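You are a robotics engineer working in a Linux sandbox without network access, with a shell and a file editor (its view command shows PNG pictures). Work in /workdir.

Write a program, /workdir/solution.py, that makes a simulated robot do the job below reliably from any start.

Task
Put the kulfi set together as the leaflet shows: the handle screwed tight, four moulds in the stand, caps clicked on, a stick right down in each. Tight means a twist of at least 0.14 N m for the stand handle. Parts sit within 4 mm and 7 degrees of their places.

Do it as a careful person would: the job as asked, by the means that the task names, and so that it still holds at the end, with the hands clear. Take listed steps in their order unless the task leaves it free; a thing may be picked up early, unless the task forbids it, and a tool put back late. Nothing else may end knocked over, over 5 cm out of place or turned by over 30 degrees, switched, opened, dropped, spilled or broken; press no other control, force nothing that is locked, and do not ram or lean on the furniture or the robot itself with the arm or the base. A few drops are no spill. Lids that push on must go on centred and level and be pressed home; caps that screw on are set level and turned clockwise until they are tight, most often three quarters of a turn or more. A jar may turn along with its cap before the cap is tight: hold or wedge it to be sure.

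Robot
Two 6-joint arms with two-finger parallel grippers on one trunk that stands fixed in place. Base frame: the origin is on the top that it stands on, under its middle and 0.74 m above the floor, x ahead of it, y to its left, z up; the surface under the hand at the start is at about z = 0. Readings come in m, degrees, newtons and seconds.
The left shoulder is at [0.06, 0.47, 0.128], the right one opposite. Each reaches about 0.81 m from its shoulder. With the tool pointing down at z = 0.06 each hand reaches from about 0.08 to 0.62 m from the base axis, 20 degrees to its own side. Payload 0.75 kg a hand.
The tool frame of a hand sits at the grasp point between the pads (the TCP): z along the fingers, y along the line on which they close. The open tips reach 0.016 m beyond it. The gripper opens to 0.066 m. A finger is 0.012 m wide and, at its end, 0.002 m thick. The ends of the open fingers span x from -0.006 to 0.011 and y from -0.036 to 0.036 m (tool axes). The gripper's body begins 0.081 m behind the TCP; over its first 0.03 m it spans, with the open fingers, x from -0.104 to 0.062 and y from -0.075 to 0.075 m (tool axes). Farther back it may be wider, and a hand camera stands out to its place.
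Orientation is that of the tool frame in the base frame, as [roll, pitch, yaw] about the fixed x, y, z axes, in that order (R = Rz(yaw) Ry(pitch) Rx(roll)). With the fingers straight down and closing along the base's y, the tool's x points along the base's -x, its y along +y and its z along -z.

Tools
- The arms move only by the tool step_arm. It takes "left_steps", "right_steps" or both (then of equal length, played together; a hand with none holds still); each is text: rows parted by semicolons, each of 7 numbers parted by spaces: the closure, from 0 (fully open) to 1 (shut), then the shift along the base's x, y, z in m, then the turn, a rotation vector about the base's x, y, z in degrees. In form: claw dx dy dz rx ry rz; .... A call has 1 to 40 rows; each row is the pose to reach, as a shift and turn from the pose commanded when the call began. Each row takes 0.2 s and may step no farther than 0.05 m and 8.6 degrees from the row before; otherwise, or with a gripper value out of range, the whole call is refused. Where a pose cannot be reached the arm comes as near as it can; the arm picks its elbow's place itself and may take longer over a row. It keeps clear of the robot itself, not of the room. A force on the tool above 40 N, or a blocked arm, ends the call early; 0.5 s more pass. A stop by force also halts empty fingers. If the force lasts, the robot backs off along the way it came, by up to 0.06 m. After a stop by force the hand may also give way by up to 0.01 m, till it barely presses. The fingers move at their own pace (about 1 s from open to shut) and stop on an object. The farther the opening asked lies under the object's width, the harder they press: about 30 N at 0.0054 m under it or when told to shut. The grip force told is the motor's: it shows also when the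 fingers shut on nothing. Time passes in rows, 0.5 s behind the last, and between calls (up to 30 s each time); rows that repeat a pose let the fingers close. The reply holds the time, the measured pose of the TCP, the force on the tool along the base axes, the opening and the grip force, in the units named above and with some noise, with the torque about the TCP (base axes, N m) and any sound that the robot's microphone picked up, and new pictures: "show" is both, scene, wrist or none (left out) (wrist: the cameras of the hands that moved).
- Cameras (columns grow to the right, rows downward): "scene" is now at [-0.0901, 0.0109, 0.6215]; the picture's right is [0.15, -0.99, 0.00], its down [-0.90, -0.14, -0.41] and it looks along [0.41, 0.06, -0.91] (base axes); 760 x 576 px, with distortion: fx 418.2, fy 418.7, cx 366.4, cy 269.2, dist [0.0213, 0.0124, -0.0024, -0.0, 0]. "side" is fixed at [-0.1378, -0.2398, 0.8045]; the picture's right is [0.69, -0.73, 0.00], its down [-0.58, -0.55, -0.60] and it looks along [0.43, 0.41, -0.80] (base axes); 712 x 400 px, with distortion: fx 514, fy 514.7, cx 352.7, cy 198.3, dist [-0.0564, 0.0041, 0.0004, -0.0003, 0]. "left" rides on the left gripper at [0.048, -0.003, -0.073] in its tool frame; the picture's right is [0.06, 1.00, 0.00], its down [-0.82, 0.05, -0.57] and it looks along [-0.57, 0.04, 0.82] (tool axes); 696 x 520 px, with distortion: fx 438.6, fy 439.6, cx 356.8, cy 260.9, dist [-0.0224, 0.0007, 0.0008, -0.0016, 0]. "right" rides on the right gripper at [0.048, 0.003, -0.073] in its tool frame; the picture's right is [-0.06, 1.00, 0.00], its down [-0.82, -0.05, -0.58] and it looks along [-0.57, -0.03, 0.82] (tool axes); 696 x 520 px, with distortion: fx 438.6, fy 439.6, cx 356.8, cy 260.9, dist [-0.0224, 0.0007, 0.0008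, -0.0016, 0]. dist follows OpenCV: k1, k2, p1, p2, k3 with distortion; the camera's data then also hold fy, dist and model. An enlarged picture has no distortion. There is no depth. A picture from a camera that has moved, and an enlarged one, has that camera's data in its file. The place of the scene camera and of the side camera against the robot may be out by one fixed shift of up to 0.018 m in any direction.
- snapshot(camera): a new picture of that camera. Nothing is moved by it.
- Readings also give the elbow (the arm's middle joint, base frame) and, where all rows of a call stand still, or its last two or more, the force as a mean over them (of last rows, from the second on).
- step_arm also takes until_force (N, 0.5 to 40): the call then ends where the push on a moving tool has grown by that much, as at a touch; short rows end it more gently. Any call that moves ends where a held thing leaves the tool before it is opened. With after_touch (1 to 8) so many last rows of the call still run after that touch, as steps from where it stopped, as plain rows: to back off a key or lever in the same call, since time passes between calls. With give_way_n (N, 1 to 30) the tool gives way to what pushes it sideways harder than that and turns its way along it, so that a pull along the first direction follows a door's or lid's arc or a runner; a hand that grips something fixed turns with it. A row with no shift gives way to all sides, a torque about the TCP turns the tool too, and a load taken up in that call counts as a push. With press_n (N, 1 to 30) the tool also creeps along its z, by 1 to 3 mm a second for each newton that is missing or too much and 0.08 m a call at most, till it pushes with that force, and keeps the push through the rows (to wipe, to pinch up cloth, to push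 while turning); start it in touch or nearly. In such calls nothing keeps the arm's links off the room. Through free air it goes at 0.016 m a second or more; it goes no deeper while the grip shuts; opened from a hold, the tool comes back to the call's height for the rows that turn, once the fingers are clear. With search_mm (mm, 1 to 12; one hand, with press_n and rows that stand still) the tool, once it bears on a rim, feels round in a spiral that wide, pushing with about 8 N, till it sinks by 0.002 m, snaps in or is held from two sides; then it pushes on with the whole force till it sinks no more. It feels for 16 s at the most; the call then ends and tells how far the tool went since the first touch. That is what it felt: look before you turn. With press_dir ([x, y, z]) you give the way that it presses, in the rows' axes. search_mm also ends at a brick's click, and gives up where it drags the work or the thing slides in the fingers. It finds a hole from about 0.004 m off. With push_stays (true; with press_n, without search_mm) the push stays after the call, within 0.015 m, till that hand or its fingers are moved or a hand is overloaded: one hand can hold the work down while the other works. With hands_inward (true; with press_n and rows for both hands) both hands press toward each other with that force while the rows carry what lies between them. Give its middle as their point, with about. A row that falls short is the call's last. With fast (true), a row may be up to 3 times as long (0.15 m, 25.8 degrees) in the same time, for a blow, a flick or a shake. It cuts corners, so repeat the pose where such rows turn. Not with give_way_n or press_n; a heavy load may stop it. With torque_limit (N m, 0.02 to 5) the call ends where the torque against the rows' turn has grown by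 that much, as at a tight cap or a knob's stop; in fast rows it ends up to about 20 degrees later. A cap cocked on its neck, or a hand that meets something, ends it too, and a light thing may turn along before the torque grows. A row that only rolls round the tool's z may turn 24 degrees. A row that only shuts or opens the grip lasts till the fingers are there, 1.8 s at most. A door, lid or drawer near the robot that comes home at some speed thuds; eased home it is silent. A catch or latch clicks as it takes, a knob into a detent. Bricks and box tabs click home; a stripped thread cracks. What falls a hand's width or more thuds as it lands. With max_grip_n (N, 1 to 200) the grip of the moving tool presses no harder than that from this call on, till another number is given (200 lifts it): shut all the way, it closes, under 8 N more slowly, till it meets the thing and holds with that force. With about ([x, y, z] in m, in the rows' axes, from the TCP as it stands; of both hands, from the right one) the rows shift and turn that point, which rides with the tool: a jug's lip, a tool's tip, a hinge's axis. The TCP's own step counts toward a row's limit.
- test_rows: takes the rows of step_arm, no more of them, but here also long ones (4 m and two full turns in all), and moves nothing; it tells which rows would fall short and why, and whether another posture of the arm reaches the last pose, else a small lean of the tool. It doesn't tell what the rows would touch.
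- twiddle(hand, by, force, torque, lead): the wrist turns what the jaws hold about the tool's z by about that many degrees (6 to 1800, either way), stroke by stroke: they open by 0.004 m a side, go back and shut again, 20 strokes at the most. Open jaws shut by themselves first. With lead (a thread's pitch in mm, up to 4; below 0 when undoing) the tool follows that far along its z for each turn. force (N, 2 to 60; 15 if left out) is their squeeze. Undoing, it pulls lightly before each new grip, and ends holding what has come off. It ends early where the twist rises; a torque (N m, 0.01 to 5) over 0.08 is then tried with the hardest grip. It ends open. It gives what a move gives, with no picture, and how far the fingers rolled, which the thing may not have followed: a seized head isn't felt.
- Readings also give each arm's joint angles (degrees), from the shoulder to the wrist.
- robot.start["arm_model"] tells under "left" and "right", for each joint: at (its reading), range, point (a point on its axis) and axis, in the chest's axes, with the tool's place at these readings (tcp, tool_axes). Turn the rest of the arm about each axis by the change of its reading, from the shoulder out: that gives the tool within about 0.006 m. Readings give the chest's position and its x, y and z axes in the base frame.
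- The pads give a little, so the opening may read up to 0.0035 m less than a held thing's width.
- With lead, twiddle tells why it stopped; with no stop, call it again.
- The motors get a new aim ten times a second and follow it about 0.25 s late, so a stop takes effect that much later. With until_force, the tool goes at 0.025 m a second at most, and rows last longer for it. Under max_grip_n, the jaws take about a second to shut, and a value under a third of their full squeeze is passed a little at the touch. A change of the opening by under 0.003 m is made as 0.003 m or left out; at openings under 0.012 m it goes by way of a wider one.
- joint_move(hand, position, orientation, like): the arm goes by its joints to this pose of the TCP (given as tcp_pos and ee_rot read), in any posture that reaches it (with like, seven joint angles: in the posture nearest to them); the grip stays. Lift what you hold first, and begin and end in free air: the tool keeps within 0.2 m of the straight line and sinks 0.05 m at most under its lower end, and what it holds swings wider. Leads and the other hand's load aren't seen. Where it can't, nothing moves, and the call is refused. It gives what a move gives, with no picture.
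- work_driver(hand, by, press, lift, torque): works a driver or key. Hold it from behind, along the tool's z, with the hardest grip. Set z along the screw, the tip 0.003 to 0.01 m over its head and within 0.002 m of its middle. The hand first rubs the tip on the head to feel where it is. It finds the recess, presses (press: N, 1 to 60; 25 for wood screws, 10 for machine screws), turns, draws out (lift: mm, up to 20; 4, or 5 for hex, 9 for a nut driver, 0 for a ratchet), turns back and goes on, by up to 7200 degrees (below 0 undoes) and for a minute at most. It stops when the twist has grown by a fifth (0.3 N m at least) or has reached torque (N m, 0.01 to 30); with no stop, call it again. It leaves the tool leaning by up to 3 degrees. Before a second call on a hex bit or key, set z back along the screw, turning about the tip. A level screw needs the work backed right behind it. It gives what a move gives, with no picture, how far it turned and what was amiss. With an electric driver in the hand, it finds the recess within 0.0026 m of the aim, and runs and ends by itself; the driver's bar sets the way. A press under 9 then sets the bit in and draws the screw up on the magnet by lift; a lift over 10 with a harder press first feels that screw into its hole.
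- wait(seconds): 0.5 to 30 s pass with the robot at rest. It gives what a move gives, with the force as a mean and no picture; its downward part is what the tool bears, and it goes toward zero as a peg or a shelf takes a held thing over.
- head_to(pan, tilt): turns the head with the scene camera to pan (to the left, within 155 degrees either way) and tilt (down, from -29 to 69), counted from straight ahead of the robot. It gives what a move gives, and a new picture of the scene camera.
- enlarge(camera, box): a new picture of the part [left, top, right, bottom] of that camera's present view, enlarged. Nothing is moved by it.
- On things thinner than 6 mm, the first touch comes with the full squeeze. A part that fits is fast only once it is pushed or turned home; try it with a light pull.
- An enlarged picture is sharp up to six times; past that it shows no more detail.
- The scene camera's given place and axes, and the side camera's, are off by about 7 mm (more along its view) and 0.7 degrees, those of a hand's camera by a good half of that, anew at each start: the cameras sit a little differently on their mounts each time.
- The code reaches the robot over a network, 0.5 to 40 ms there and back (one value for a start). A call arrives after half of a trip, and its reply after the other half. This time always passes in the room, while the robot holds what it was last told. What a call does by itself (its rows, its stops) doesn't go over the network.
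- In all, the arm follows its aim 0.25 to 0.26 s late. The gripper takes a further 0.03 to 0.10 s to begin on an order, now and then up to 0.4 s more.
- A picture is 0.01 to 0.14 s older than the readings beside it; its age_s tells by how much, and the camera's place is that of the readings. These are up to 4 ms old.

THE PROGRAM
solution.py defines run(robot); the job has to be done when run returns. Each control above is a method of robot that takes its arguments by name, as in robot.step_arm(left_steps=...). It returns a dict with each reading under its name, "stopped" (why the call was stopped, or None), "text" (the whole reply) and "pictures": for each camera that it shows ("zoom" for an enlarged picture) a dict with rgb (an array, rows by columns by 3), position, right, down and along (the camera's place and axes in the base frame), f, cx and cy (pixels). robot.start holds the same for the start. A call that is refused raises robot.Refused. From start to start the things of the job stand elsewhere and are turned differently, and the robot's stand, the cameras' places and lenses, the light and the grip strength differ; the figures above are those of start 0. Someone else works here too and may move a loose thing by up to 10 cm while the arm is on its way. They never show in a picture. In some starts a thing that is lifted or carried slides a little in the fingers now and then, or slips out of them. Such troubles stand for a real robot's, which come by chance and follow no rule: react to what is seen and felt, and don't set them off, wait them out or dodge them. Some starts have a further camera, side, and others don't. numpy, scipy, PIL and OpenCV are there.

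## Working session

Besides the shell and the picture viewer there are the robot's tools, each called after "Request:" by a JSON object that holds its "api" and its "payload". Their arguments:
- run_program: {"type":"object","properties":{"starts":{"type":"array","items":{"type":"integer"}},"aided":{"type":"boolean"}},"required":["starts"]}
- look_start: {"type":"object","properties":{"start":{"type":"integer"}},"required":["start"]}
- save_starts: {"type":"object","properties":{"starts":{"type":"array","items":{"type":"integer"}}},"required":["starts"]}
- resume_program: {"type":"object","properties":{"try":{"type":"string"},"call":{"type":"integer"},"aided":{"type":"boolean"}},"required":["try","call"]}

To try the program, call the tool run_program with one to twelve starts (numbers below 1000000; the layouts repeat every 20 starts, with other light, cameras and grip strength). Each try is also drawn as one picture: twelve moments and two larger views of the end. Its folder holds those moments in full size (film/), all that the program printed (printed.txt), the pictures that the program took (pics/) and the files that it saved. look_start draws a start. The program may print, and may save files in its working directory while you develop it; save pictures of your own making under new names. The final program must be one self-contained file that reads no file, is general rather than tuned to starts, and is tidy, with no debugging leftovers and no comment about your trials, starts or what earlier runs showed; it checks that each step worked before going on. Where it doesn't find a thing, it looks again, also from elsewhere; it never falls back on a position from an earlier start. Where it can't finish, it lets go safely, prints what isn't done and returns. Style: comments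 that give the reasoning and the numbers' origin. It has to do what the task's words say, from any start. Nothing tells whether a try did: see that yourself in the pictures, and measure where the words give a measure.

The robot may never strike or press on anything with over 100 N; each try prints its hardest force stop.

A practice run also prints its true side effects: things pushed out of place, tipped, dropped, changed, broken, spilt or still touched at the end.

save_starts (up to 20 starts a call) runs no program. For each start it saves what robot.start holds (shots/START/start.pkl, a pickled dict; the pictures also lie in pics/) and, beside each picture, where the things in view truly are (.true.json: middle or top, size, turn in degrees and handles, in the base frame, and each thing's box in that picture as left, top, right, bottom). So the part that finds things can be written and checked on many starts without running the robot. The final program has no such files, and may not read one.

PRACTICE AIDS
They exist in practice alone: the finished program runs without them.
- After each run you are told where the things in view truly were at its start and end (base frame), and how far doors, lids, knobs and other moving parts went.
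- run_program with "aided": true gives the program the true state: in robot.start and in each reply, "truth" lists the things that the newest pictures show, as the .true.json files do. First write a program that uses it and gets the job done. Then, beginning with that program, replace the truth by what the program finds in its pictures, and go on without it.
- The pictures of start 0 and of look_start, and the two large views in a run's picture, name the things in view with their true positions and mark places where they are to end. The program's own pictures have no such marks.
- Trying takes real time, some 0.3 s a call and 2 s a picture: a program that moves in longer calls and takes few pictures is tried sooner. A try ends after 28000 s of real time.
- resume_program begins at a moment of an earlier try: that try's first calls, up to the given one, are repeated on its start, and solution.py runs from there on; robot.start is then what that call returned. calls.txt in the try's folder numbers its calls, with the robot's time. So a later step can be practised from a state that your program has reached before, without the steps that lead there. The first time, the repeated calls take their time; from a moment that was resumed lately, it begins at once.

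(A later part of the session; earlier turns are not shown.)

```bash
cd /workdir && cat src/p2* src/p3*
```

```text
# ---------------------------------------------------------------------------------------------
# An arm: where its tool truly is, and how to bring it somewhere in spite of its soft joints
# ---------------------------------------------------------------------------------------------

OPEN = 0.066
JOINTS = [0, 1, 3, 4, 5, 6]     # the third of the seven readings belongs to no joint
# Measured from commands and readings: a joint rests up to STICTION short of its command. For each
# N m of the arm's weight on it, that grows by BINDING and the joint droops by DROOP.
STICTION = np.array([0.30, 0.05, 0.20, 0.08, 0.10, 0.24]) * DEG
BINDING = np.array([0, 0.095, 0.095, 0, 0, 0]) * DEG
DROOP = np.array([0, 0.175, 0.16, 0.8, 0.4, 0.3]) * DEG
# A joint's torque (N m) per radian that its command leads it.
STIFFNESS = np.array([50, 290, 260, 45, 60, 11.5])
# What calibration finds, and how large each is likely to be: joint offsets, bending per N m,
# shifts of the shoulder and of the fingers, and the camera's shift and turn on its mount.
OFFSETS, BENDING, BASE, TOOL, MOUNT = slice(0, 6), slice(6, 12), slice(12, 15), slice(15, 18), slice(18, 24)
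ERROR_SIZES = np.r_[np.array([0.7, 1, 1, 2.5, 2.5, 2.5]) * DEG, np.array([0.01, 0.1, 0.2, 0.4, 0.2, 0.2]) * DEG,
                    np.full(6, 1 * MM), np.full(3, 4 * MM), np.full(3, 0.3 * DEG)]
# Balls (x, y, z, radius; mm, tool frame) that cover the hand behind its fingers: the rail, the
# small camera, the large camera housing opposite it, the motor and the wrist.
HAND_BALLS = np.array(
    [(x, y, -84, 14) for x in (-11, 11) for y in range(-63, 64, 18)]
    + [(52, 0, -79, 13), (35, 0, -86, 8), (-80, 0, -108, 28), (-45, 0, -118, 16), (0, 0, -115, 30),
       (0, 0, -160, 36), (0, 0, -200, 42)]) * MM
LIMB_BALLS = 12                 # so many more, of 45 mm, cover the upper arm and the forearm


def turns(axis, angles):
    """Rotation matrices about a coordinate axis (0, 1 or 2), for any array of angles."""
    R = np.zeros(np.shape(angles) + (3, 3))
    i, j = (axis + 1) % 3, (axis + 2) % 3
    R[..., axis, axis] = 1
    R[..., i, i] = R[..., j, j] = np.cos(angles)
    R[..., j, i] = np.sin(angles)
    R[..., i, j] = -np.sin(angles)
    return R


class Arm:
    """Joint values q are the motors' readings; poses T are the tool's true ones unless 'read'."""

    def __init__(self, link, side):
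        self.link, self.side = link, side
        start = link.robot.start
        model = start['arm_model'][side]
        points = np.array(model['point'])[JOINTS]
        self.sign = model['axis'][0][2]         # the two arms are mirror images
        self.shoulder = points[1] + start['chest position']
        upper = points[2] - points[1]
        self.lengths = np.linalg.norm([upper, points[4] - points[2], model['tcp'] - points[4]], axis=1)
        self.crook = np.arccos(upper[2] / self.lengths[0]) - model['at'][1] * DEG
        self.low, self.high = np.array(model['range'])[JOINTS].T * DEG
        # Stay off the stops, the stretched elbow and the straight wrist, where the arm loses a motion.
        self.low = np.maximum(self.low + 8 * DEG, [-np.pi, -np.pi, self.crook + 16 * DEG, -np.pi, 14 * DEG, -np.pi])
        self.high = self.high - np.array([8, 8, 18, 8, 8, 8]) * DEG
        self.given_mount = inv(self.read_pose()) @ camera_pose(start['pictures'][side])
        self.errors = np.zeros(len(ERROR_SIZES))
        self.closure = 0.0
        self.held = None
        self.way_out = None         # while the hand is in among things: the pose to withdraw to
        self.known = None, None     # the reading from which the joints were last worked out, and they
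        self.command = self.undrooped(self.joints())    # the joint values of the commanded pose
        self.slack = np.zeros(6)    # how far each command leads its joint, droop aside

    # -- readings

    def read_pose(self):
        R = Rotation.from_euler('xyz', self.link.reading[self.side + '_ee_rot'], degrees=True)
        return pose(R.as_matrix(), self.link.reading[self.side + '_tcp_pos'])

    def joints(self):
        """The joints' readings, refined by the tool's place, which is told more finely."""
        if self.known[0] is not self.link.reading:
            q = np.array(self.link.reading[self.side + '_joint angles'])[JOINTS] * DEG
            weights = np.repeat([1 / (0.1 * MM), 1 / (0.05 * DEG)], 3)
            J = self.jacobian(q) * weights[:, None]
            miss = gap(self.chain(q)[0], self.read_pose()) * weights
            self.known = self.link.reading, q + np.linalg.solve(J.T @ J + np.eye(6) / (0.04 * DEG) ** 2, J.T @ miss)
        return self.known[1]

    def opening(self):
        return self.link.reading[self.side + '_gripper_width']

    # -- kinematics

    def chain(self, q):
        """The tool's pose as read, the joints' axes and a point on each; q may be many rows."""
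        q = np.moveaxis(q, -1, 0)
        waist = turns(2, self.sign * q[0])
        elbow = self.shoulder + self.lengths[0] * (waist @ turns(1, q[1] + self.crook))[..., 2]
        forearm = waist @ turns(1, q[1] + q[2] - np.pi / 2)
        wrist = elbow + self.lengths[1] * forearm[..., 0]
        rolled = forearm @ turns(0, self.sign * q[3])
        hand = rolled @ turns(1, q[4]) @ turns(0, self.sign * q[5]) @ turns(1, np.pi / 2)
        T = np.zeros(q.shape[1:] + (4, 4))
        T[..., :3, :3], T[..., :3, 3], T[..., 3, 3] = hand, wrist + self.lengths[2] * hand[..., 2], 1
        axes = [self.sign * waist[..., 2], waist[..., 1], waist[..., 1], self.sign * forearm[..., 0],
                rolled[..., 1], self.sign * hand[..., 2]]
        shoulder = self.shoulder + 0 * elbow
        return T, np.stack(axes, -2), np.stack([shoulder, shoulder, elbow, wrist, wrist, wrist], -2)

    def jacobian(self, q):
        T, axes, points = self.chain(q)
        return np.r_[np.cross(axes, T[:3, 3] - points).T, axes.T]

    def weight_torques(self, q):
        """Gravity's torque on each joint, from the usual link masses (kg) of this kind of arm."""
        T, axes, points = self.chain(q)
        shoulder, elbow, wrist = np.moveaxis(points[..., 1:4, :], -2, 0)
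        masses = [(1, 0.79, 0.13 * shoulder + 0.87 * elbow), (2, 0.73, 0.38 * elbow + 0.62 * wrist),
                  (5, 0.70, T[..., :3, 3] + T[..., :3, :3] @ [-0.02, 0, -0.1])]
        return sum((np.arange(6) <= last) * -9.81 * mass
                   * np.cross(axes, centre[..., None, :] - points)[..., 2] for last, mass, centre in masses)

    def true_chain(self, q, errors=None):
        e = self.errors if errors is None else errors
        T, _, points = self.chain(q + e[OFFSETS] + e[BENDING] * self.weight_torques(q))
        return shift(e[BASE]) @ T @ shift(e[TOOL]), points + e[BASE]

    def tool(self, q=None):
        return self.true_chain(self.joints() if q is None else q)[0]

    def mount(self, errors=None):
        return nudge(self.given_mount, (self.errors if errors is None else errors)[MOUNT])

    def solve(self, T, beyond=0.0):
        """The readings at which the tool truly has pose T, or None if that is out of easy reach."""
        T = shift(-self.errors[BASE]) @ T @ shift(-self.errors[TOOL])
        upper, fore, hand = self.lengths
        wrist = T[:3, 3] - hand * T[:3, 2] - self.shoulder
        cosine = (wrist @ wrist - upper ** 2 - fore ** 2) / (2 * upper * fore)
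        if abs(cosine) > 1:
            return None
        bend, heading = np.arccos(cosine), heading_of(wrist)
        lean = angle_between(wrist, Z) - np.arctan2(fore * np.sin(bend), upper + fore * cosine)
        forearm = turns(2, heading) @ turns(1, lean + bend - np.pi / 2)
        M = forearm.T @ T[:3, :3] @ turns(1, -np.pi / 2)
        q = np.array([self.sign * heading, lean - self.crook, bend + self.crook,
                      self.sign * np.arctan2(M[1, 0], -M[2, 0]), np.arccos(np.clip(M[0, 0], -1, 1)),
                      self.sign * np.arctan2(M[0, 1], M[0, 2])]) - self.errors[OFFSETS]
        if (q < self.low - beyond).any() or (q > self.high + beyond).any():
            return None
        return q - self.errors[BENDING] * self.weight_torques(q)

    def reach(self, T):
        """As solve, for a motion under way: it may use up the reserve that planning leaves."""
        q = self.solve(T, 7 * DEG)
        if q is None:
            raise Trouble(f'the {self.side} arm cannot reach {T[:3, 3].round(3)}')
        return q

    def rest_posture(self, heading=None):
        """Drawn in, high, and turned outwards: out of the head's view and of the other arm's way."""
        heading = np.sign(self.shoulder[1]) * 15 * DEG if heading is None else heading
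        out = np.array([np.cos(heading), np.sin(heading), 0])
        return self.reach(pose(hand_axes(heading, 0), self.shoulder * (1, 1, 0) + 0.24 * out + 0.28 * Z))

    def solve_line(self, A, B, count):
        """Joint values along the straight way from pose A to pose B, or None."""
        step = gap(A, B)
        path = [self.solve(nudge(A, step * t)) for t in np.linspace(0, 1, count + 1)]
        if any(q is None for q in path) or np.abs(np.diff(path, axis=0)).max() > 60 * DEG:
            return None

    def balls(self, path, opening):
        """Balls that cover fingers, hand and arm along a path: centres (rows, balls, 3) and radii."""
        T, points = self.true_chain(np.atleast_2d(path))
        corners = finger_corners(opening).reshape(2, 3, 4, 3) * MM
        fingers = np.concatenate([(a + t * (b - a)).reshape(-1, 3) for a, b, ts in (
            (corners[:, 0], corners[:, 1], (0, 0.17, 0.35, 0.55, 0.78)),
            (corners[:, 1], corners[:, 2], (0, 0.4, 0.8, 1.3, 1.7))) for t in ts])
        local = np.r_[fingers, HAND_BALLS[:, :3]]
        hand = np.einsum('nij,mj->nmi', T[:, :3, :3], local) + T[:, None, :3, 3]
        t = np.linspace(0.2, 1, LIMB_BALLS // 2)[:, None]
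        limbs = [points[:, None, a] * (1 - t) + points[:, None, a + 1] * t for a in (1, 2)]
        # The farther from the fingertips, the more a small error of the tool's tilt counts.
        radii = np.r_[0.06 * (15 * MM - fingers[:, 2]), HAND_BALLS[:, 3] + 4 * MM, np.full(LIMB_BALLS, 45 * MM)]
        return np.concatenate([hand] + limbs, axis=1), radii

    # -- motion

    def undrooped(self, q):
        return q - DROOP * self.weight_torques(q)

    def stiction(self, q):
        return STICTION + BINDING * np.abs(self.weight_torques(q))

    def anchor(self):
        """Rows count from a commanded pose that is never told; a joint move sets it to a known one."""
        self.command, self.slack = self.undrooped(self.joints()), np.zeros(6)
        T = self.chain(self.command)[0]
        self.link.call('joint_move', hand=self.side, position=T[:3, 3].tolist(),
                       orientation=Rotation.from_matrix(T[:3, :3]).as_euler('xyz', degrees=True).tolist(),
                       like=np.insert(self.command / DEG, 2, 0).tolist())

    def send(self, goals, leads):
        """Runs the joints through `goals`, each command leading its goal by the `leads` row."""
        commands = self.undrooped(np.r_[[self.joints()], goals]) + np.r_[[self.slack], leads]
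        commands += self.command - commands[0]
        aims = self.chain(commands)[0]
        rows = [aims[0]]
        for T in aims[1:]:
            last, step = rows[-1], gap(rows[-1], T)
            count = int(max(np.linalg.norm(step[:3]) / 0.048, np.linalg.norm(step[3:]) / (8.3 * DEG))) + 1
            rows += [nudge(last, step * (i + 1) / count) for i in range(count)]
        for first in range(0, len(rows) - 1, 40):
            steps = [gap(rows[first], T) / np.repeat([1, DEG], 3) for T in rows[first + 1:first + 41]]
            text = ';'.join(' '.join(f'{value:.6f}' for value in (self.closure, *step)) for step in steps)
            reply = self.link.call('step_arm', **{self.side + '_steps': text})
            if reply['stopped']:
                self.command, self.slack = self.undrooped(self.joints()), np.zeros(6)
                return reply
        self.command, self.slack = commands[-1], leads[-1] + goals[-1] - self.joints()
        return reply

    def follow(self, path):
        """Runs through free air along joint values, each command led on by its joint's stiction."""
        start = anchor = self.joints()
        leads, lead = [], self.slack.clip(-1.6 * self.stiction(start), 1.6 * self.stiction(start))
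        for q, stiction in zip(path, self.stiction(np.array(path))):
            moved, way = np.abs(q - anchor) > 0.03 * DEG, np.sign(q - anchor)
            lead = np.where(moved, way * (way * lead).clip(0.9 * stiction, 1.6 * stiction), lead)
            anchor = np.where(moved, q, anchor)
            leads.append(lead)
        reply = self.send(np.array(path), np.array(leads))
        if reply['stopped']:
            raise Trouble(f'the {self.side} arm was stopped: {reply["stopped"]}')
        # A joint that did move now trails by just its stiction, whatever was reckoned before.
        way = np.sign(lead)
        went = way * self.joints() - (way * np.r_[[start], path]).min(axis=0) > 0.1 * DEG
        self.slack = np.where(went, way * stiction, self.slack)

    def travel(self, corners, speed=0.16):
        """Goes through joint values in straight joint moves that start and end gently."""
        path = []
        for a, b in zip([self.joints()] + list(corners), corners):
            T = self.tool(a + np.outer(np.linspace(0, 1, 9), b - a))
            steps = np.array([gap(A, B) for A, B in zip(T, T[1:])])
            rows = 8 * max(np.linalg.norm(steps[:, :3], axis=1).max() / (0.2 * speed),
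                           np.linalg.norm(steps[:, 3:], axis=1).max() / (7 * DEG))
            t = np.linspace(0, 1, int(1.15 * rows) + 3)[1:]
            path += list(a + np.outer(t - 0.15 * np.sin(2 * np.pi * t) / (2 * np.pi), b - a))
        self.follow(path)

    def glide(self, T, speed=0.05):
        """Moves the tool straight to pose T."""
        start = self.tool()
        step = gap(start, T)
        count = int(max(np.linalg.norm(step[:3]) / (0.2 * speed), np.linalg.norm(step[3:]) / (6 * DEG))) + 2
        self.follow([self.reach(nudge(start, step * t)) for t in np.linspace(0, 1, count + 1)[1:]])

    def settle(self, T, point=np.zeros(3), depth=2.5 * MM):
        """Creeps up on pose T until `point`, given in the tool's frame, is where it should be.

        The big joints move in jerks of 2 to 3 mm, so the last bit is left to the wrist alone. The wrist
        jerks too, by about 1 mm, so the demand is eased with every try.
        """
        allowed = np.r_[1 * MM, 1 * MM, depth, np.full(3, 1.5 * DEG)]
        for enough in np.linspace(1.2, 2.6, 12):
            q, now = self.joints(), self.tool()
            miss = gap(now @ shift(point), T @ shift(point)) / allowed
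            if np.linalg.norm(miss) < enough:
                return
            _, axes, points = self.chain(q)
            wrist = np.r_[np.cross(axes, place(now, point) - points).T, axes.T][:, 3:] / allowed[:, None]
            turn = np.linalg.lstsq(wrist, miss, rcond=None)[0]
            if np.linalg.norm(miss - wrist @ turn) < enough - 0.2:
                self.send([q + np.r_[0, 0, 0, 0.7 * turn]] * 2, [self.slack * (0, 0, 0, 1, 1, 1)] * 2)
            else:
                self.follow([q + 0.6 * (self.reach(T) - q)] * 2)

    def leaning(self, force):
        """The leads that make the tool bear down with this force; stiction eats up to 5 N of it."""
        return -force * self.jacobian(self.joints())[2] / STIFFNESS

    def press(self, force, T):
        return self.send([self.reach(T)] * 3, [self.leaning(force)] * 3)

    def relax(self):
        self.send([self.joints()] * 2, [np.zeros(6)] * 2)

    def roll(self, to, force=0):
        """Rolls the hand clockwise, seen from the wrist, to this angle; returns the twist it then feels."""
        q = self.joints()
        goals = np.linspace(q, np.r_[q[:5], self.sign * to], int(abs(to - self.sign * q[5]) / (8 * DEG)) + 2)[1:]
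        reply = self.send(goals, [self.leaning(force)] * len(goals))
        if reply['stopped']:
            raise Trouble(f'the {self.side} hand was stopped in a roll: {reply["stopped"]}')
        return abs(reply[self.side + '_ft_torque'][2])

    def jaws(self, opening):
        """Sets the fingers; an opening of 0 grips with the full force."""
        self.closure = float(np.clip(1 - opening / OPEN, 0, 1))
        text = ';'.join([f'{self.closure:.4f} 0 0 0 0 0 0'] * 3)
        self.link.call('step_arm', **{self.side + '_steps': text})

    def look(self):
        """A picture from this hand's camera, with its own fingers left out."""
        picture = self.link.call('snapshot', camera=self.side)['pictures'][self.side]
        tool = self.tool()
        view = View(picture, tool @ self.mount())
        for finger in finger_corners(self.opening()):
            view.masked |= view.silhouette(place(tool, finger * MM), 6)
        return view

    def mask(self, view):
        """Marks the pixels that this arm covers in another camera's picture."""
        centres, radii = self.balls(self.joints(), OPEN)
        ball = unit(np.array(list(itertools.product((-1, 0, 1), repeat=3)), float))
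        bodies = [centre + radius * ball for centre, radius in zip(centres[0], radii) if radius > 10 * MM]
        bodies += [self.shoulder * (1, 1, 0) + 0.12 * ball, self.shoulder + 0.07 * ball]
        for body in [*bodies, *place(self.tool(), finger_corners(self.opening()) * MM)]:
            view.masked |= view.silhouette(body, 4)


class Link:
    """The robot's controls, with the latest readings kept at hand."""

    def __init__(self, robot):
        self.robot, self.reading = robot, robot.start
        self.snaps = 0      # how often a cap has been heard to snap home

    def call(self, control, **arguments):
        try:
            reply = getattr(self.robot, control)(**arguments)
        except self.robot.Refused as refusal:
            raise Trouble(f'{control} was refused: {refusal}') from refusal
        if 'left_tcp_pos' in reply:
            self.reading = reply
        self.snaps += any(line.startswith('heard') and 'snap' in line for line in reply['text'].splitlines())
        return reply


# ---------------------------------------------------------------------------------------------
# The room: what stands where, and ways round it
# ---------------------------------------------------------------------------------------------

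TRUNK = np.array([[-0.125, -0.045, 0], [0.045, 0.045, 0.7]])    # the trunk leans back inside this box
GRID = 10 * MM
WIDE = 15 * MM                                                  # room kept on the way between places


class Room:
    def __init__(self, arms):
        self.arms = arms
        self.at_rest = {arm: arm.balls(arm.rest_posture(), OPEN) for arm in arms}
        self.parts = []
        self.stand = None
        self.random = np.random.default_rng(0)

    def all(self, kind):
        return [part for part in self.parts if part.kind == kind]

    def besides(self, *parts):
        return [part for part in self.parts if part not in parts]

    def other(self, arm):
        return next(a for a in self.arms if a is not arm)

    # -- the stand and what is on it

    def seated(self):
        return [part for part in self.parts if part.seat is not None]

    def on_seat(self, kind, seat):
        return next((part for part in self.all(kind) if part.seat == seat), None)

    def free_seats(self, kind):
        """A cap needs a mould under it, and a stick a cap."""
        under = {'cap': 'mould', 'stick': 'cap'}.get(kind)
        return [seat for seat in range(len(SEATS[kind]))
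                if not self.on_seat(kind, seat) and (not under or self.on_seat(under, seat))]

    def seat_pose(self, kind, seat):
        return self.stand.T @ shift(np.array(SEATS[kind][seat]) * MM)

    def holders(self, kind):
        """The poses that the trays' holes and cradles give to the parts in them."""
        if kind == 'stick':
            return [tray.T @ shift([x * MM, y * MM, 4 * MM]) for tray in self.all('cap tray') for x, y in HOLES]
        return [tray.T @ shift([x * MM, y * MM, 0]) @ lying(30) @ shift(-MOULD.middle)
                for tray in self.all('mould tray') for x, y in CRADLES if kind == 'mould']

    def move_stand(self, T):
        move = T @ inv(self.stand.T)
        for part in [self.stand, *self.seated()]:
            part.T = move @ part.T

    def assembly(self):
        """The stand with all that is on it, as one shape."""
        pieces = [(STAND, (0, 0, 0))] + [(part.shape, SEATS[part.kind][part.seat]) for part in self.seated()]
        return Turned([(x + dx, y + dy, [(r, z + dz, flag) for r, z, flag in profile])
                       for shape, (dx, dy, dz) in pieces for x, y, profile in shape.solids],
                      np.concatenate([shape.bulk / MM + (dx, dy, 0, dz, dz) for shape, (dx, dy, dz) in pieces]))

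    # -- clearance

    def ground(self):
        """A grid of the spots within reach where a thing could lie: on the table or on a tray's floor."""
        spots = GRID * np.array(list(itertools.product(range(7, 66), range(-60, 61), [0])))
        for tray in self.all('cap tray') + self.all('mould tray'):
            floor = tray.shape.high[0]
            spots[(np.abs(place(inv(tray.T), spots)) < floor).all(axis=1), 2] = floor[2]
        for leaflet in self.all('leaflet'):
            behind, aside, _ = place(inv(on_table(leaflet.T)), spots).T
            spots = spots[(behind < 0) | (np.abs(aside) > LEAFLET.high[0, 1])]
        return spots

    def distance(self, points, spare=(), table=True):
        """From each point to the nearest thing on the table, or to the table; beyond 0.11 m all is one."""
        nearest = np.minimum(outside(*np.moveaxis(np.maximum(TRUNK[0] - points, points - TRUNK[1]), -1, 0)), 0.11)
        if table:
            nearest = np.minimum(nearest, points[..., 2])
        for part in self.besides(*spare):
            near = np.linalg.norm(points - part.centre(), axis=-1) - part.shape.size < nearest
            if near.any() and not part.arm:
                nearest[near] = np.minimum(nearest[near], part.shape.distance(place(inv(part.T), points[near])))
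        return nearest

    def gaps(self, arm, path, opening=None, spare=(), now=True):
        """How near each ball of the arm comes to anything at each row of a path.

        For a move that is made `now`, the load counts too, and the other arm isn't taken to be at rest.
        """
        path = np.atleast_2d(path)
        centres, radii = arm.balls(path, arm.opening() if opening is None else opening)
        if arm.held and now:
            T = arm.tool(path) @ arm.held.grip.in_hand
            skin = np.einsum('nij,mj->nmi', T[:, :3, :3], arm.held.shape.skin) + T[:, None, :3, 3]
            centres, radii = np.concatenate([skin, centres], axis=1), np.r_[np.zeros(skin.shape[1]), radii]
        apart = self.distance(centres, spare)
        # The hand also has to miss its own arm's foot and shoulder, and all of it the other arm.
        hand = centres[:, :-LIMB_BALLS]
        from_axis = np.linalg.norm(hand[..., :2] - arm.shoulder[:2], axis=-1)
        for radius, top in ((0.105, 0.07), (0.065, 0.17)):
            apart[:, :-LIMB_BALLS] = np.minimum(apart[:, :-LIMB_BALLS], outside(from_axis - radius, hand[..., 2] - top))
        other = self.other(arm)
        theirs, their_radii = other.balls(other.joints(), other.opening()) if now else self.at_rest[other]
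        between = (cdist(centres.reshape(-1, 3), theirs[0]) - their_radii).min(axis=1)
        return np.minimum(apart, between.reshape(apart.shape)) - radii

    def clearance(self, arm, path, opening=None):
        return self.gaps(arm, path, opening).min(axis=1)

    def rate(self, arm, poses, opening, spare=()):
        """The cost of going straight from pose to pose: infinite if it can't be done, low if roomy."""
        lines = []
        for A, B in zip(poses, poses[1:]):
            lines.append(arm.solve_line(A, B, 2 + int(np.linalg.norm(gap(A, B)[:3]) / (25 * MM))))
            if lines[-1] is None:
                return np.inf
        path = np.concatenate(lines)
        gaps = self.gaps(arm, path, opening, spare, now=False)
        if gaps.min() < -0.5 * MM:
            return np.inf
        reserve = np.minimum(path - arm.low, arm.high - path).min(axis=0)
        return 0.3 * np.exp(-gaps.min(axis=0) / (5 * MM)).sum() + 2 * np.exp(-reserve / (12 * DEG)).sum()

    def route(self, arm, goal, margin=WIDE):
        """Corners of a way in straight joint moves to the goal: the shortest among random ones."""
        ends = np.array([arm.joints(), goal])
        tight = np.minimum(self.clearance(arm, ends) - 1.5 * MM, margin)
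        reach = np.array([0.55, 0.55, 0.45, 0.2, 0.25, 0.11])   # m of the hand's travel per radian, at most

        def free(a, b):
            path = np.linspace(a, b, int(np.linalg.norm((b - a) * reach) / (12 * MM)) + 2)
            # Near an end that is itself in a tight spot, less room has to do.
            from_ends = np.linalg.norm((path[:, None] - ends) * reach, axis=2)
            return (self.clearance(arm, path) >= np.minimum((tight + 0.1 * from_ends).min(axis=1), margin)).all()

        # Most ways lead up and over, or in towards the shoulder: these postures are tried first.
        raised = [arm.solve(shift(inwards * (arm.shoulder - T[:3, 3]) * (1, 1, 0) + height * Z) @ T)
                  for T in arm.tool(ends) for height in (0.04, 0.08, 0.13) for inwards in (0, 0.2)]
        nodes = ends
        seeds = np.array([*ends, arm.rest_posture()] + [q for q in raised if q is not None])
        for spread in (0, 0.03, 0.06, 0.1, 0.2):
            extra = seeds[2:]
            if spread:
                a, b = self.random.choice(seeds, (2, 60))
                extra = a + self.random.uniform(-0.3, 1.3, (60, 1)).clip(0, 1) * (b - a)
                extra += self.random.normal(size=(60, 6)) * spread / np.maximum(reach, 0.3)
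            extra = extra.clip(arm.low, arm.high)
            nodes = np.r_[nodes, extra[self.clearance(arm, extra) > 1.2 * margin]]
            cost = cdist(nodes * reach, nodes * reach) + 0.1
            checked = set()
            for _ in range(200):
                before = dijkstra(cost, indices=0, return_predecessors=True)[1]
                if before[1] < 0:
                    break
                way = [1]
                while way[0] != 0:
                    way.insert(0, before[way[0]])
                for a, b in zip(way, way[1:]):
                    if (a, b) not in checked and not free(nodes[a], nodes[b]):
                        cost[a, b] = cost[b, a] = np.inf
                        break
                    checked.add((a, b))
                else:
                    return nodes[way[1:]]
        raise Trouble(f'the {arm.side} arm finds no free way')
```

```bash
cd /workdir && sed -n 1,260p src/p1_base.py
```

```text
"""Puts the kulfi set together: handle, four moulds, four caps, four sticks."""
import copy
import itertools

import cv2
import numpy as np
from scipy.optimize import least_squares
from scipy.sparse.csgraph import dijkstra
from scipy.spatial.distance import cdist
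from scipy.spatial.transform import Rotation

MM = 1e-3
DEG = np.pi / 180
X, Y, Z = np.eye(3)


class Trouble(Exception):
    """A step did not work out: the scene has to be looked at afresh."""


def first(item):
    return item[0]


def second(item):
    return item[1]


# ---------------------------------------------------------------------------------------------
# Poses: 4 x 4 matrices; small differences between them as (shift, rotation vector), base axes
# ---------------------------------------------------------------------------------------------

def rot(vector):
    return cv2.Rodrigues(np.asarray(vector, float))[0]


def pose(R=None, p=(0, 0, 0)):
    T = np.eye(4)
    if R is not None:
        T[:3, :3] = R
    T[:3, 3] = p
    return T


def shift(p):
    return pose(None, p)


def lifted(T, height):
    return shift(height * Z) @ T


def spin(angle):
    return pose(rot(angle * Z))


def inv(T):
    return pose(T[:3, :3].T, -T[:3, :3].T @ T[:3, 3])


def place(T, points):
    """Points moved by a pose, or one point moved by each of many poses."""
    return np.asarray(points) @ np.swapaxes(T[..., :3, :3], -1, -2) + T[..., :3, 3]


def nudge(T, step):
    return pose(rot(step[3:]) @ T[:3, :3], T[:3, 3] + step[:3])


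def gap(A, B):
    """The step that nudges pose A onto pose B."""
    return np.r_[B[:3, 3] - A[:3, 3], Rotation.from_matrix(B[:3, :3] @ A[:3, :3].T).as_rotvec()]


def unit(v):
    return v / (np.linalg.norm(v, axis=-1, keepdims=True) + 1e-12)


def angle_between(a, b):
    return np.arccos(np.clip(unit(a) @ unit(b), -1, 1))


def swing(a, b):
    """The shortest rotation that takes direction a to direction b."""
    return rot(unit(np.cross(a, b)) * angle_between(a, b))


def heading_of(v):
    return np.arctan2(v[1], v[0])


def on_table(T):
    """The same place and turn, but level and on the table top."""
    return shift(T[:3, 3] * (1, 1, 0)) @ spin(heading_of(T[:3, 0]))


def hand_axes(heading, tilt):
    """Fingers down but for a lean towards the heading; they close level, the camera is behind."""
    return rot(heading * Z) @ rot(-tilt * Y) @ np.diag([-1.0, 1.0, -1.0])


def belief(across, along, tilt, twist, R=np.eye(3), pivot=np.zeros(3)):
    """Information matrix of a pose that is known to these tolerances about the z axis of R.

    The shifts are those of the pivot, a point given from the pose's origin in base axes.
    """
    at_pivot = np.eye(6)
    at_pivot[:3, 3:] = np.cross(np.eye(3), pivot).T
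    axes = np.kron(np.eye(2), R.T) @ at_pivot
    return axes.T @ np.diag(np.array([across, across, along, tilt, tilt, twist]) ** -2.0) @ axes


# ---------------------------------------------------------------------------------------------
# Shapes
# ---------------------------------------------------------------------------------------------

RIM, SIDE = 1, 2    # a profile's corner shows as a circle; the band after it shows as an outline


def outside(*excess):
    """Distance to a box or cylinder, from how far a point lies beyond it along each of its axes."""
    excess = np.array(excess)
    return np.linalg.norm(np.maximum(excess, 0), axis=0) + np.minimum(excess.max(axis=0), 0)


class Turned:
    """A body made of solids of revolution, each (x, y, profile of (radius, height, flags)) in mm.

    `bulk` is a few cylinders (x, y, radius, bottom, top) round it, for keeping clear of it.
    """

    def __init__(self, solids, bulk):
        self.solids = solids
        self.corners = np.array([(x, y, r, z) for x, y, row in solids for r, z, _ in row]) * MM
        self.flags = np.array([flag for _, _, row in solids for _, _, flag in row])
        ends = np.cumsum([len(row) for _, _, row in solids]) - 1
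        self.bands = np.setdiff1d(np.arange(len(self.flags)), ends)
        self.bulk = np.array(bulk) * MM
        self.skin = np.array([(x + r * np.cos(a), y + r * np.sin(a), z) for x, y, r, bottom, top in self.bulk
                              for z in np.linspace(bottom, top, 2 + int((top - bottom) / (14 * MM)))
                              for a in np.linspace(0, 2 * np.pi, 3 + int(r / (2.5 * MM)), endpoint=False)])
        self.height = self.corners[:, 3].max()
        self.middle = self.height / 2 * Z
        self.size = np.linalg.norm(self.skin - self.middle, axis=1).max()

    def distance(self, points):
        x, y, z = points.T[:, :, None]
        cx, cy, radius, bottom, top = self.bulk.T
        return outside(np.hypot(x - cx, y - cy) - radius, np.maximum(bottom - z, z - top)).min(axis=1)

    def edges(self, eye, step):
        """Points on the edges that show from the eye, and the edges' directions there."""
        points, tangents = [], []
        for x, y, r, z in self.corners[self.flags & RIM > 0]:
            a = np.linspace(0, 2 * np.pi, max(10, int(2 * np.pi * r / step)), endpoint=False)
            points.append(np.c_[x + r * np.cos(a), y + r * np.sin(a), np.full(len(a), z)])
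            tangents.append(np.c_[-np.sin(a), np.cos(a), np.zeros(len(a))])
        for i in np.flatnonzero(self.flags & SIDE):
            (x, y, r0, z0), (_, _, r1, z1) = self.corners[i:i + 2]
            to_eye = eye[:2] - (x, y)
            cosine = (r0 + (r1 - r0) / (z1 - z0) * (eye[2] - z0)) / (np.hypot(*to_eye) + 1e-9)
            if abs(cosine) >= 1:
                continue
            count = max(2, int(abs(z1 - z0) / step))
            for a in heading_of(to_eye) + np.arccos(cosine) * np.array([1, -1]):
                out = np.array([np.cos(a), np.sin(a), 0])
                line = (r1 - r0) * out + (z1 - z0) * Z
                points.append((x, y, z0) + r0 * out + np.outer(np.arange(0.5, count) / count, line))
                tangents.append(np.tile(unit(line), (count, 1)))
        points, tangents = np.concatenate(points), np.concatenate(tangents)
        shown = ~self.hides(eye, points)
        return points[shown], tangents[shown]

    def hides(self, eye, points):
        """Whether the ray from the eye meets one of the body's cones or flats before the point."""
        rays = unit(points - eye)
        reach = np.linalg.norm(points - eye, axis=1)[:, None] - 0.4 * MM
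        dx, dy, dz = rays.T[:, :, None]
        x, y, r0, z0 = self.corners[self.bands].T
        r1, z1 = self.corners[self.bands + 1, 2:].T
        ox, oy, flat = eye[0] - x, eye[1] - y, z0 == z1
        with np.errstate(all='ignore'):
            t = (z0 - eye[2]) / dz
            r = np.hypot(ox + t * dx, oy + t * dy)
            hit = flat & ((r - r0) * (r - r1) <= 0) & (t > 0) & (t < reach)
            slope = (r1 - r0) / (z1 - z0)
            r = r0 + slope * (eye[2] - z0)
            a = dx ** 2 + dy ** 2 - (slope * dz) ** 2
            b = ox * dx + oy * dy - r * slope * dz
            root = np.sqrt(b ** 2 - a * (ox ** 2 + oy ** 2 - r ** 2))
            for t in ((-b - root) / a, (-b + root) / a):
                z = eye[2] + t * dz
                hit |= ~flat & ((z - z0) * (z - z1) <= 0) & (t > 0) & (t < reach)
        return hit.any(axis=1)


class Wires:
    """A body known only by some straight edges, each a pair of points in mm."""

    def __init__(self, lines):
        self.lines = np.array(lines, float) * MM
        self.middle = self.lines.mean(axis=(0, 1))
        self.size = np.linalg.norm(self.lines - self.middle, axis=2).max()

    def edges(self, eye, step):
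        points, tangents = [], []
        for a, b in self.lines:
            count = max(4, int(np.linalg.norm(b - a) / step))
            points.append(a + np.outer(np.arange(1, count) / count, b - a))
            tangents.append(np.tile(unit(b - a), (count - 1, 1)))
        return np.concatenate(points), np.concatenate(tangents)


class Furniture(Wires):
    """A thing that is only kept clear of: edges to find it by, and boxes (two corners, mm) round it."""

    def __init__(self, lines, boxes):
        super().__init__(lines)
        boxes = np.array(boxes) * MM
        self.low, self.high = boxes.min(axis=1), boxes.max(axis=1)
        self.skin = np.array([corner for box in boxes for corner in itertools.product(*box.T)])
        self.size = np.linalg.norm(self.skin - self.middle, axis=1).max()

    def distance(self, points):
        excess = np.maximum(self.low - points[:, None], points[:, None] - self.high)
        return outside(*np.moveaxis(excess, -1, 0)).min(axis=1)

    def hides(self, eye, points):
        """As for a turned body; a point that only just dips into a box is taken to rest on it."""
        rays = unit(points - eye)[:, None] + 1e-9
        a, b = (self.low - eye) / rays, (self.high - eye) / rays
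        enter, leave = np.minimum(a, b).max(axis=2), np.maximum(a, b).min(axis=2)
        reach = np.linalg.norm(points - eye, axis=1)[:, None] - 6 * MM
        return ((0 < enter) & (enter < leave) & (enter < reach)).any(axis=1)


def frame_lines(x, y, z, corner=0):
    """The sides of a level rectangle with these half sizes, less its rounded corners."""
    return np.array([[(-x + corner, side * y, z), (x - corner, side * y, z)] for side in (1, -1)]
                    + [[(side * x, -y + corner, z), (side * x, y - corner, z)] for side in (1, -1)], float)


def tray_boxes(x, y):
    """A tray's floor, 4 mm thick, and its rim, 5 mm wide and 12 mm high."""
    return ([[(-x, -y, 0), (x, y, 4)]] + [[(-x, side * y, 0), (x, side * (y - 5), 12)] for side in (1, -1)]
            + [[(side * x, -y, 0), (side * (x - 5), y, 12)] for side in (1, -1)])


# The parts' sizes, in mm, were measured by fitting these profiles to close pictures from many
# sides. Each part's z is its axis, pointing up once it is in its place, from z = 0 at its foot.
RINGS = [(51 * np.cos(a), 51 * np.sin(a)) for a in np.array([45, 135, 225, 315]) * DEG]
STAND = Turned(
    [(0, 0, [(75.7, 0, RIM), (75.7, 4, RIM), (9, 4, RIM | SIDE), (9, 50, 0), (13, 50, 0),
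             (13, 54, RIM), (3, 54, SIDE), (3, 62, 0), (2, 63, RIM), (0, 63, 0)])]
    + [(x, y, [(18.1, 50, RIM), (22.3, 50, RIM), (22.3, 53.4, 0), (22, 54, RIM), (19.1, 54, RIM),
               (18.1, 53.2, 0), (18.1, 50, 0)]) for x, y in RINGS]
    + [(x, y, [(17.6, 4, RIM), (17.6, 9, RIM), (15.8, 9, RIM), (12.8, 6, 0), (12.8, 4, RIM)])
       for x, y in RINGS],
    [(0, 0, 76, 0, 9), (0, 0, 13, 0, 54), (0, 0, 3, 54, 63)]
    + [(x * share, y * share, radius, 50, 54) for x, y in RINGS for share, radius in ((1, 22.3), (0.4, 6))])
```

```bash
cd /workdir && sed -n 261,500p src/p1_base.py
```

```text
HANDLE = Turned(
    [(0, 0, [(0, 0, 0), (9.5, 0, RIM | SIDE), (9.5, 11.6, RIM), (5, 16.2, RIM | SIDE), (5, 100, 0),
             (13.7, 103, RIM | SIDE), (13.7, 119, 0), (12.1, 121, RIM), (0, 121, 0)])],
    [(0, 0, 9.5, 0, 16), (0, 0, 5, 16, 100), (0, 0, 14, 100, 121)])
MOULD = Turned(
    [(0, 0, [(0, 0, 0), (11, 0, RIM | SIDE), (20, 74, SIDE), (20, 88, RIM), (19, 88, RIM),
             (19, 74, 0), (10.4, 4.4, 0), (0, 4.4, 0)])],
    [(0, 0, 14, 0, 24), (0, 0, 17, 24, 49), (0, 0, 20, 49, 88)])
CAP = Turned(
    [(0, 0, [(3.3, 11, RIM), (21, 11, 0), (21, 0, RIM), (23.8, 0, RIM | SIDE), (23.8, 12.9, 0),
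             (22.9, 14, RIM), (7.7, 14, RIM | SIDE), (7.7, 22, RIM), (5.4, 22, RIM), (3.3, 15, 0),
             (3.3, 11, 0)])],
    [(0, 0, 24, 0, 14), (0, 0, 8, 14, 22)])
STICK = Turned(
    [(0, 0, [(0, 0, 0), (1.7, 0, RIM), (2.5, 1.5, SIDE), (2.5, 133.5, 0), (1.7, 135, RIM),
             (0, 135, 0)])],
    [(0, 0, 2.5, 0, 135)])
# One tray carries a block with four holes for the sticks, the other a pair of cradles for each mould.
HOLES = [(x, -65) for x in (-95, -50, -5, 40)]
CRADLES = [(x, y) for x in (-64, 64) for y in (-40, 40)]
CAP_TRAY = Furniture([*frame_lines(135, 115, 11, 12), *frame_lines(87.5, 15.5, 36) + (-27.5, -65, 0)],
                     tray_boxes(135, 115) + [[(-115, -80.5, 0), (60, -49.5, 36)]])
MOULD_TRAY = Furniture(frame_lines(135, 95, 11, 12),
                       tray_boxes(135, 95) + [[(x + along - 3, y - half, 0), (x + along + 3, y + half, 26)]
                                              for x, y in CRADLES for along, half in ((-30.5, 25), (34.5, 32))])
# The leaflet is found by its outline and the lines between its drawings.
LEAFLET = Furniture([[(0, y, low), (0, y, high)] for y, low, high in (
    (-210, 0, 290), (210, 0, 290), (101, 7, 269), (0, 138, 269), (-101, 138, 269), (-50, 7, 138))]
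    + [[(0, -202, z), (0, 202, z)] for z in (0, 138, 269)], [[(-2, -212, -5), (42, 212, 305)]])
SHAPES = {'leaflet': LEAFLET, 'cap tray': CAP_TRAY, 'mould tray': MOULD_TRAY,
          'stand': STAND, 'handle': HANDLE, 'mould': MOULD, 'cap': CAP, 'stick': STICK}
# Where the parts end up, in mm in the stand's frame, in the order of the leaflet's steps.
SEATS = {'handle': [(0, 0, 54)], 'mould': [(x, y, 4) for x, y in RINGS],
         'cap': [(x, y, 82) for x, y in RINGS], 'stick': [(x, y, 8.4) for x, y in RINGS]}


def finger_corners(opening):
    """Corners of both fingers in the tool's frame, in mm: per finger its tip, waist and root.

    The tip and the waist were fitted to the hand cameras' pictures at several openings.
    """
    levels = [(15, -0.6, 9.3, 0, 1.4), (-25, -15.1, 17.3, 4, 19.3), (-50, -23, 23, 4, 24)]
    return np.array([[(x, side * (opening / 2 / MM - 0.4 + y), z) for z, x0, x1, y0, y1 in levels
                      for x in (x0, x1) for y in (y0, y1)] for side in (1, -1)])


def finger_edges(opening):
    """The fingers' outline as their own camera sees it."""
    return Wires([(f[a], f[b]) for f in finger_corners(opening) for a, b in [(3, 7), (0, 4), (0, 2)]])


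class Part:
    """One thing of the set: where it is, and whether a hand holds it or it is in its place."""

    def __init__(self, kind, T):
        self.kind, self.shape, self.T = kind, SHAPES[kind], T
        self.arm = self.grip = None     # the arm that holds it, and how
        self.seat = None        # which of its kind's seats it has on the stand, once it is there
        self.fast = False       # whether it is also screwed or clicked home, where that is needed
        self.stray = None       # until it has been seen from close by: the picture that showed it astray

    def centre(self):
        return place(self.T, self.shape.middle)

    def is_like(self, other):
        return (self.kind == other.kind and np.linalg.norm(self.centre() - other.centre()) < 8 * MM
                and abs(self.T[:3, 2] @ other.T[:3, 2]) > np.cos(12 * DEG))


# ---------------------------------------------------------------------------------------------
# Seeing: a shape's edges are drawn into a picture and slid onto the edges found there
# ---------------------------------------------------------------------------------------------

class View:
    """A picture without its distortion, and the pose T of the camera that took it."""

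    def __init__(self, picture, T=None):
        self.f = np.array([picture['f'], picture.get('fy', picture['f'])])
        self.c = np.array([picture['cx'], picture['cy']])
        self.size = np.array(picture['rgb'].shape[1::-1])
        rgb = picture['rgb']
        if 'dist' in picture:
            K = np.array([[self.f[0], 0, self.c[0]], [0, self.f[1], self.c[1]], [0, 0, 1]])
            maps = cv2.initUndistortRectifyMap(K, np.array(picture['dist'], float), None, K,
                                               tuple(map(int, self.size)), cv2.CV_32FC1)
            rgb = cv2.remap(rgb, *maps, cv2.INTER_CUBIC, borderMode=cv2.BORDER_REPLICATE)
        self.rgb = cv2.GaussianBlur(rgb.astype(np.float32), (0, 0), 0.6)
        self.T = camera_pose(picture) if T is None else T
        self.masked = np.zeros(rgb.shape[:2], bool)     # pixels hidden by the robot itself
        self.changed = None                             # pixels that differ from an earlier picture
        self.maps = {}

    def pixels(self, points):
        local = place(inv(self.T), points)
        return local[..., :2] / np.maximum(local[..., 2:], 5 * MM) * self.f + self.c

    def rays(self, pixels):
        flat = (np.asarray(pixels) - self.c) / self.f
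        return np.concatenate([flat, np.ones_like(flat[..., :1])], axis=-1) @ self.T[:3, :3].T

    def on_level(self, pixels, height):
        rays = self.rays(pixels)
        return self.T[:3, 3] + rays * (height - self.T[2, 3]) / rays[..., 2:]

    def pixel_size(self, point):
        return np.linalg.norm(point - self.T[:3, 3]) / self.f[0]

    def inside(self, pixels, border=4):
        return ((pixels > border) & (pixels < self.size - 1 - border)).all(axis=-1)

    def silhouette(self, points, margin=0):
        """The pixels that the convex body with these corners covers."""
        hull = cv2.convexHull(np.clip(self.pixels(points), -8000, 8000).astype(np.int32))
        covered = cv2.fillConvexPoly(np.zeros(self.masked.shape, np.uint8), hull, 1)
        return cv2.polylines(covered, [hull], True, 1, 2 * margin + 1) > 0

    def at(self, image, points):
        columns, rows = self.pixels(points).astype(int).T
        return image[rows, columns]

    def shows(self, points, others):
        """Which points are in the picture, and hidden neither by the robot nor by the other parts."""
        eye = self.T[:3, 3]
        shown, rays = self.inside(self.pixels(points)), unit(points - eye)
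        shown[shown] = ~self.at(self.masked, points[shown])
        for part in others:
            near = shown & (np.linalg.norm(np.cross(rays, part.centre() - eye), axis=1) < part.shape.size)
            if near.any():
                local = inv(part.T)
                shown[near] = ~part.shape.hides(place(local, eye), place(local, points[near]))
        return shown

    def outline(self, shape, T, others=(), spacing=4):
        """The shape's edge points that this picture shows, their pixels and the edges' normals."""
        step = spacing * self.pixel_size(place(T, shape.middle))
        points, tangents = shape.edges(place(inv(T), self.T[:3, 3]), step)
        points, tangents = place(T, points), tangents @ T[:3, :3].T
        shown = self.shows(points, others)
        pixels = self.pixels(points[shown])
        along = unit(self.pixels(points[shown] + 0.1 * MM * tangents[shown]) - pixels)
        return points[shown], pixels, along[:, ::-1] * (1, -1)

    def match(self, pixels, normals, blur):
        """How far along each normal the picture's edge lies, and how sure that is (0 to 1).

        All edges within a few `blur` pixels get a vote, so none has to be chosen too early.
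        """
        reach = max(3, 2.5 * blur) + 2
        offsets = np.arange(-reach, reach + 0.1, 0.5)
        profile = 0
        for aside in (-1.5, 0, 1.5):
            at = (pixels + aside * normals[:, ::-1] * (1, -1))[:, None] + offsets[:, None] * normals[:, None]
            profile += cv2.remap(self.rgb, at.astype(np.float32), None, cv2.INTER_LINEAR,
                                 borderMode=cv2.BORDER_REPLICATE) / 3
        slope = np.linalg.norm(profile[:, 2:] - profile[:, :-2], axis=2)
        a, b, c = slope[:, :-2], slope[:, 1:-1], slope[:, 2:]
        peak = (b > a) & (b >= c)
        where = offsets[2:-2] + 0.25 * peak * (a - c) / np.minimum(a - 2 * b + c, -1e-6)
        # A slope of 8 grey levels a pixel counts half: the grain stays well under that.
        votes = peak * b ** 2 / (b ** 2 + 8 ** 2) * np.exp(-0.5 * (where / blur) ** 2)
        total = votes.sum(axis=1)
        return (votes * where).sum(axis=1) / (total + 1e-9), total / (total + 0.2)

    def edge_maps(self, shrink):
        """For eight directions, how much edge of that direction each pixel has over its surround."""
        if shrink not in self.maps:
            small = cv2.resize(self.rgb, None, fx=1 / shrink, fy=1 / shrink, interpolation=cv2.INTER_AREA)
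            gx, gy = (cv2.Sobel(small, cv2.CV_32F, *order, scale=0.25) for order in ((1, 0), (0, 1)))
            xx, xy, yy = (gx * gx).sum(axis=2), (gx * gy).sum(axis=2), (gy * gy).sum(axis=2)
            self.maps[shrink] = []
            for a in np.arange(8) * np.pi / 8:
                share = np.cos(a) ** 2 * xx + np.sin(2 * a) * xy + np.sin(a) ** 2 * yy
                edge = (share / (xx + yy + 1e-6)) ** 4 * (xx + yy) / (xx + yy + 15 ** 2)
                edge = cv2.GaussianBlur(edge.astype(np.float32), (0, 0), 1)
                self.maps[shrink].append(edge - cv2.GaussianBlur(edge, (0, 0), 6))
        return self.maps[shrink]


def camera_pose(picture):
    axes = np.array([picture['right'], picture['down'], picture['along']], float).T
    return pose(Rotation.from_matrix(axes).as_matrix(), picture['position'])


def search(view, shape, guesses, reach, others=(), level=True, shrink=2):
    """Slides each guessed pose up to `reach` pixels over the picture; (merit, pose), best first.

    A slid pose keeps its height if `level`, else it swings round the camera.
    """
    k = int(reach / shrink) + 1
    maps = [np.pad(edge, k + 1) for edge in view.edge_maps(shrink)]
    found = []
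    for T in guesses:
        _, pixels, normals = view.outline(shape, T, others, spacing=4 * shrink)
        if len(pixels) < 10:
            continue
        directions = np.round(np.arctan2(normals[:, 1], normals[:, 0]) * 8 / np.pi).astype(int) % 8
        total = np.zeros((2 * k + 1, 2 * k + 1), np.float32)
        for (u, v), d in zip(np.round((pixels + 0.5) / shrink + 0.5).astype(int), directions):
            total += maps[d][v:v + 2 * k + 1, u:u + 2 * k + 1]
        slide = (np.array(np.unravel_index(total.argmax(), total.shape)[::-1]) - k) * shrink
        middle, eye = place(T, shape.middle), view.T[:3, 3]
        pixel = view.pixels(middle) + slide
        if level:
            move = shift(view.on_level(pixel, middle[2]) - middle)
        else:
            move = shift(eye) @ pose(swing(middle - eye, view.rays(pixel))) @ shift(-eye)
        found.append((total.max() / len(pixels), move @ T))
    return sorted(found, key=lambda item: -item[0])


def fit(views, shape, T, trust, expected=None, others=(), blurs=(4, 3, 2, 1.5, 1, 1)):
    """Pulls pose T onto the pictures' edges; returns it and the share of its edges that was found.

    `trust` is the information matrix that holds it to the expected pose (T itself if not given).
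    """
    expected = T if expected is None else expected
    share = 0
    for blur in np.repeat(blurs, 2):
        H, g, weights = trust.copy(), trust @ gap(T, expected), []
        for view in views:
            points, pixels, normals = view.outline(shape, T, others)
            if len(points) < 5:
                continue
            miss, weight = view.match(pixels, normals, blur)
            local = place(inv(view.T), points)
            slant = -(normals * local[:, :2]).sum(axis=1) / local[:, 2]
            push = view.f[0] / local[:, 2:] * np.c_[normals, slant] @ view.T[:3, :3].T
            J = np.c_[push, np.cross(points - T[:3, 3], push)]
            weights.append(weight)
            weight = weight / (2 * blur) ** 2       # neighbouring points err together
            H += J.T @ (J * weight[:, None])
            g += J.T @ (weight * miss)
        if sum(map(len, weights)) < 15:
            return T, 0.0
        T, share = nudge(T, np.linalg.solve(H, g)), np.concatenate(weights).mean()
    return T, share
```

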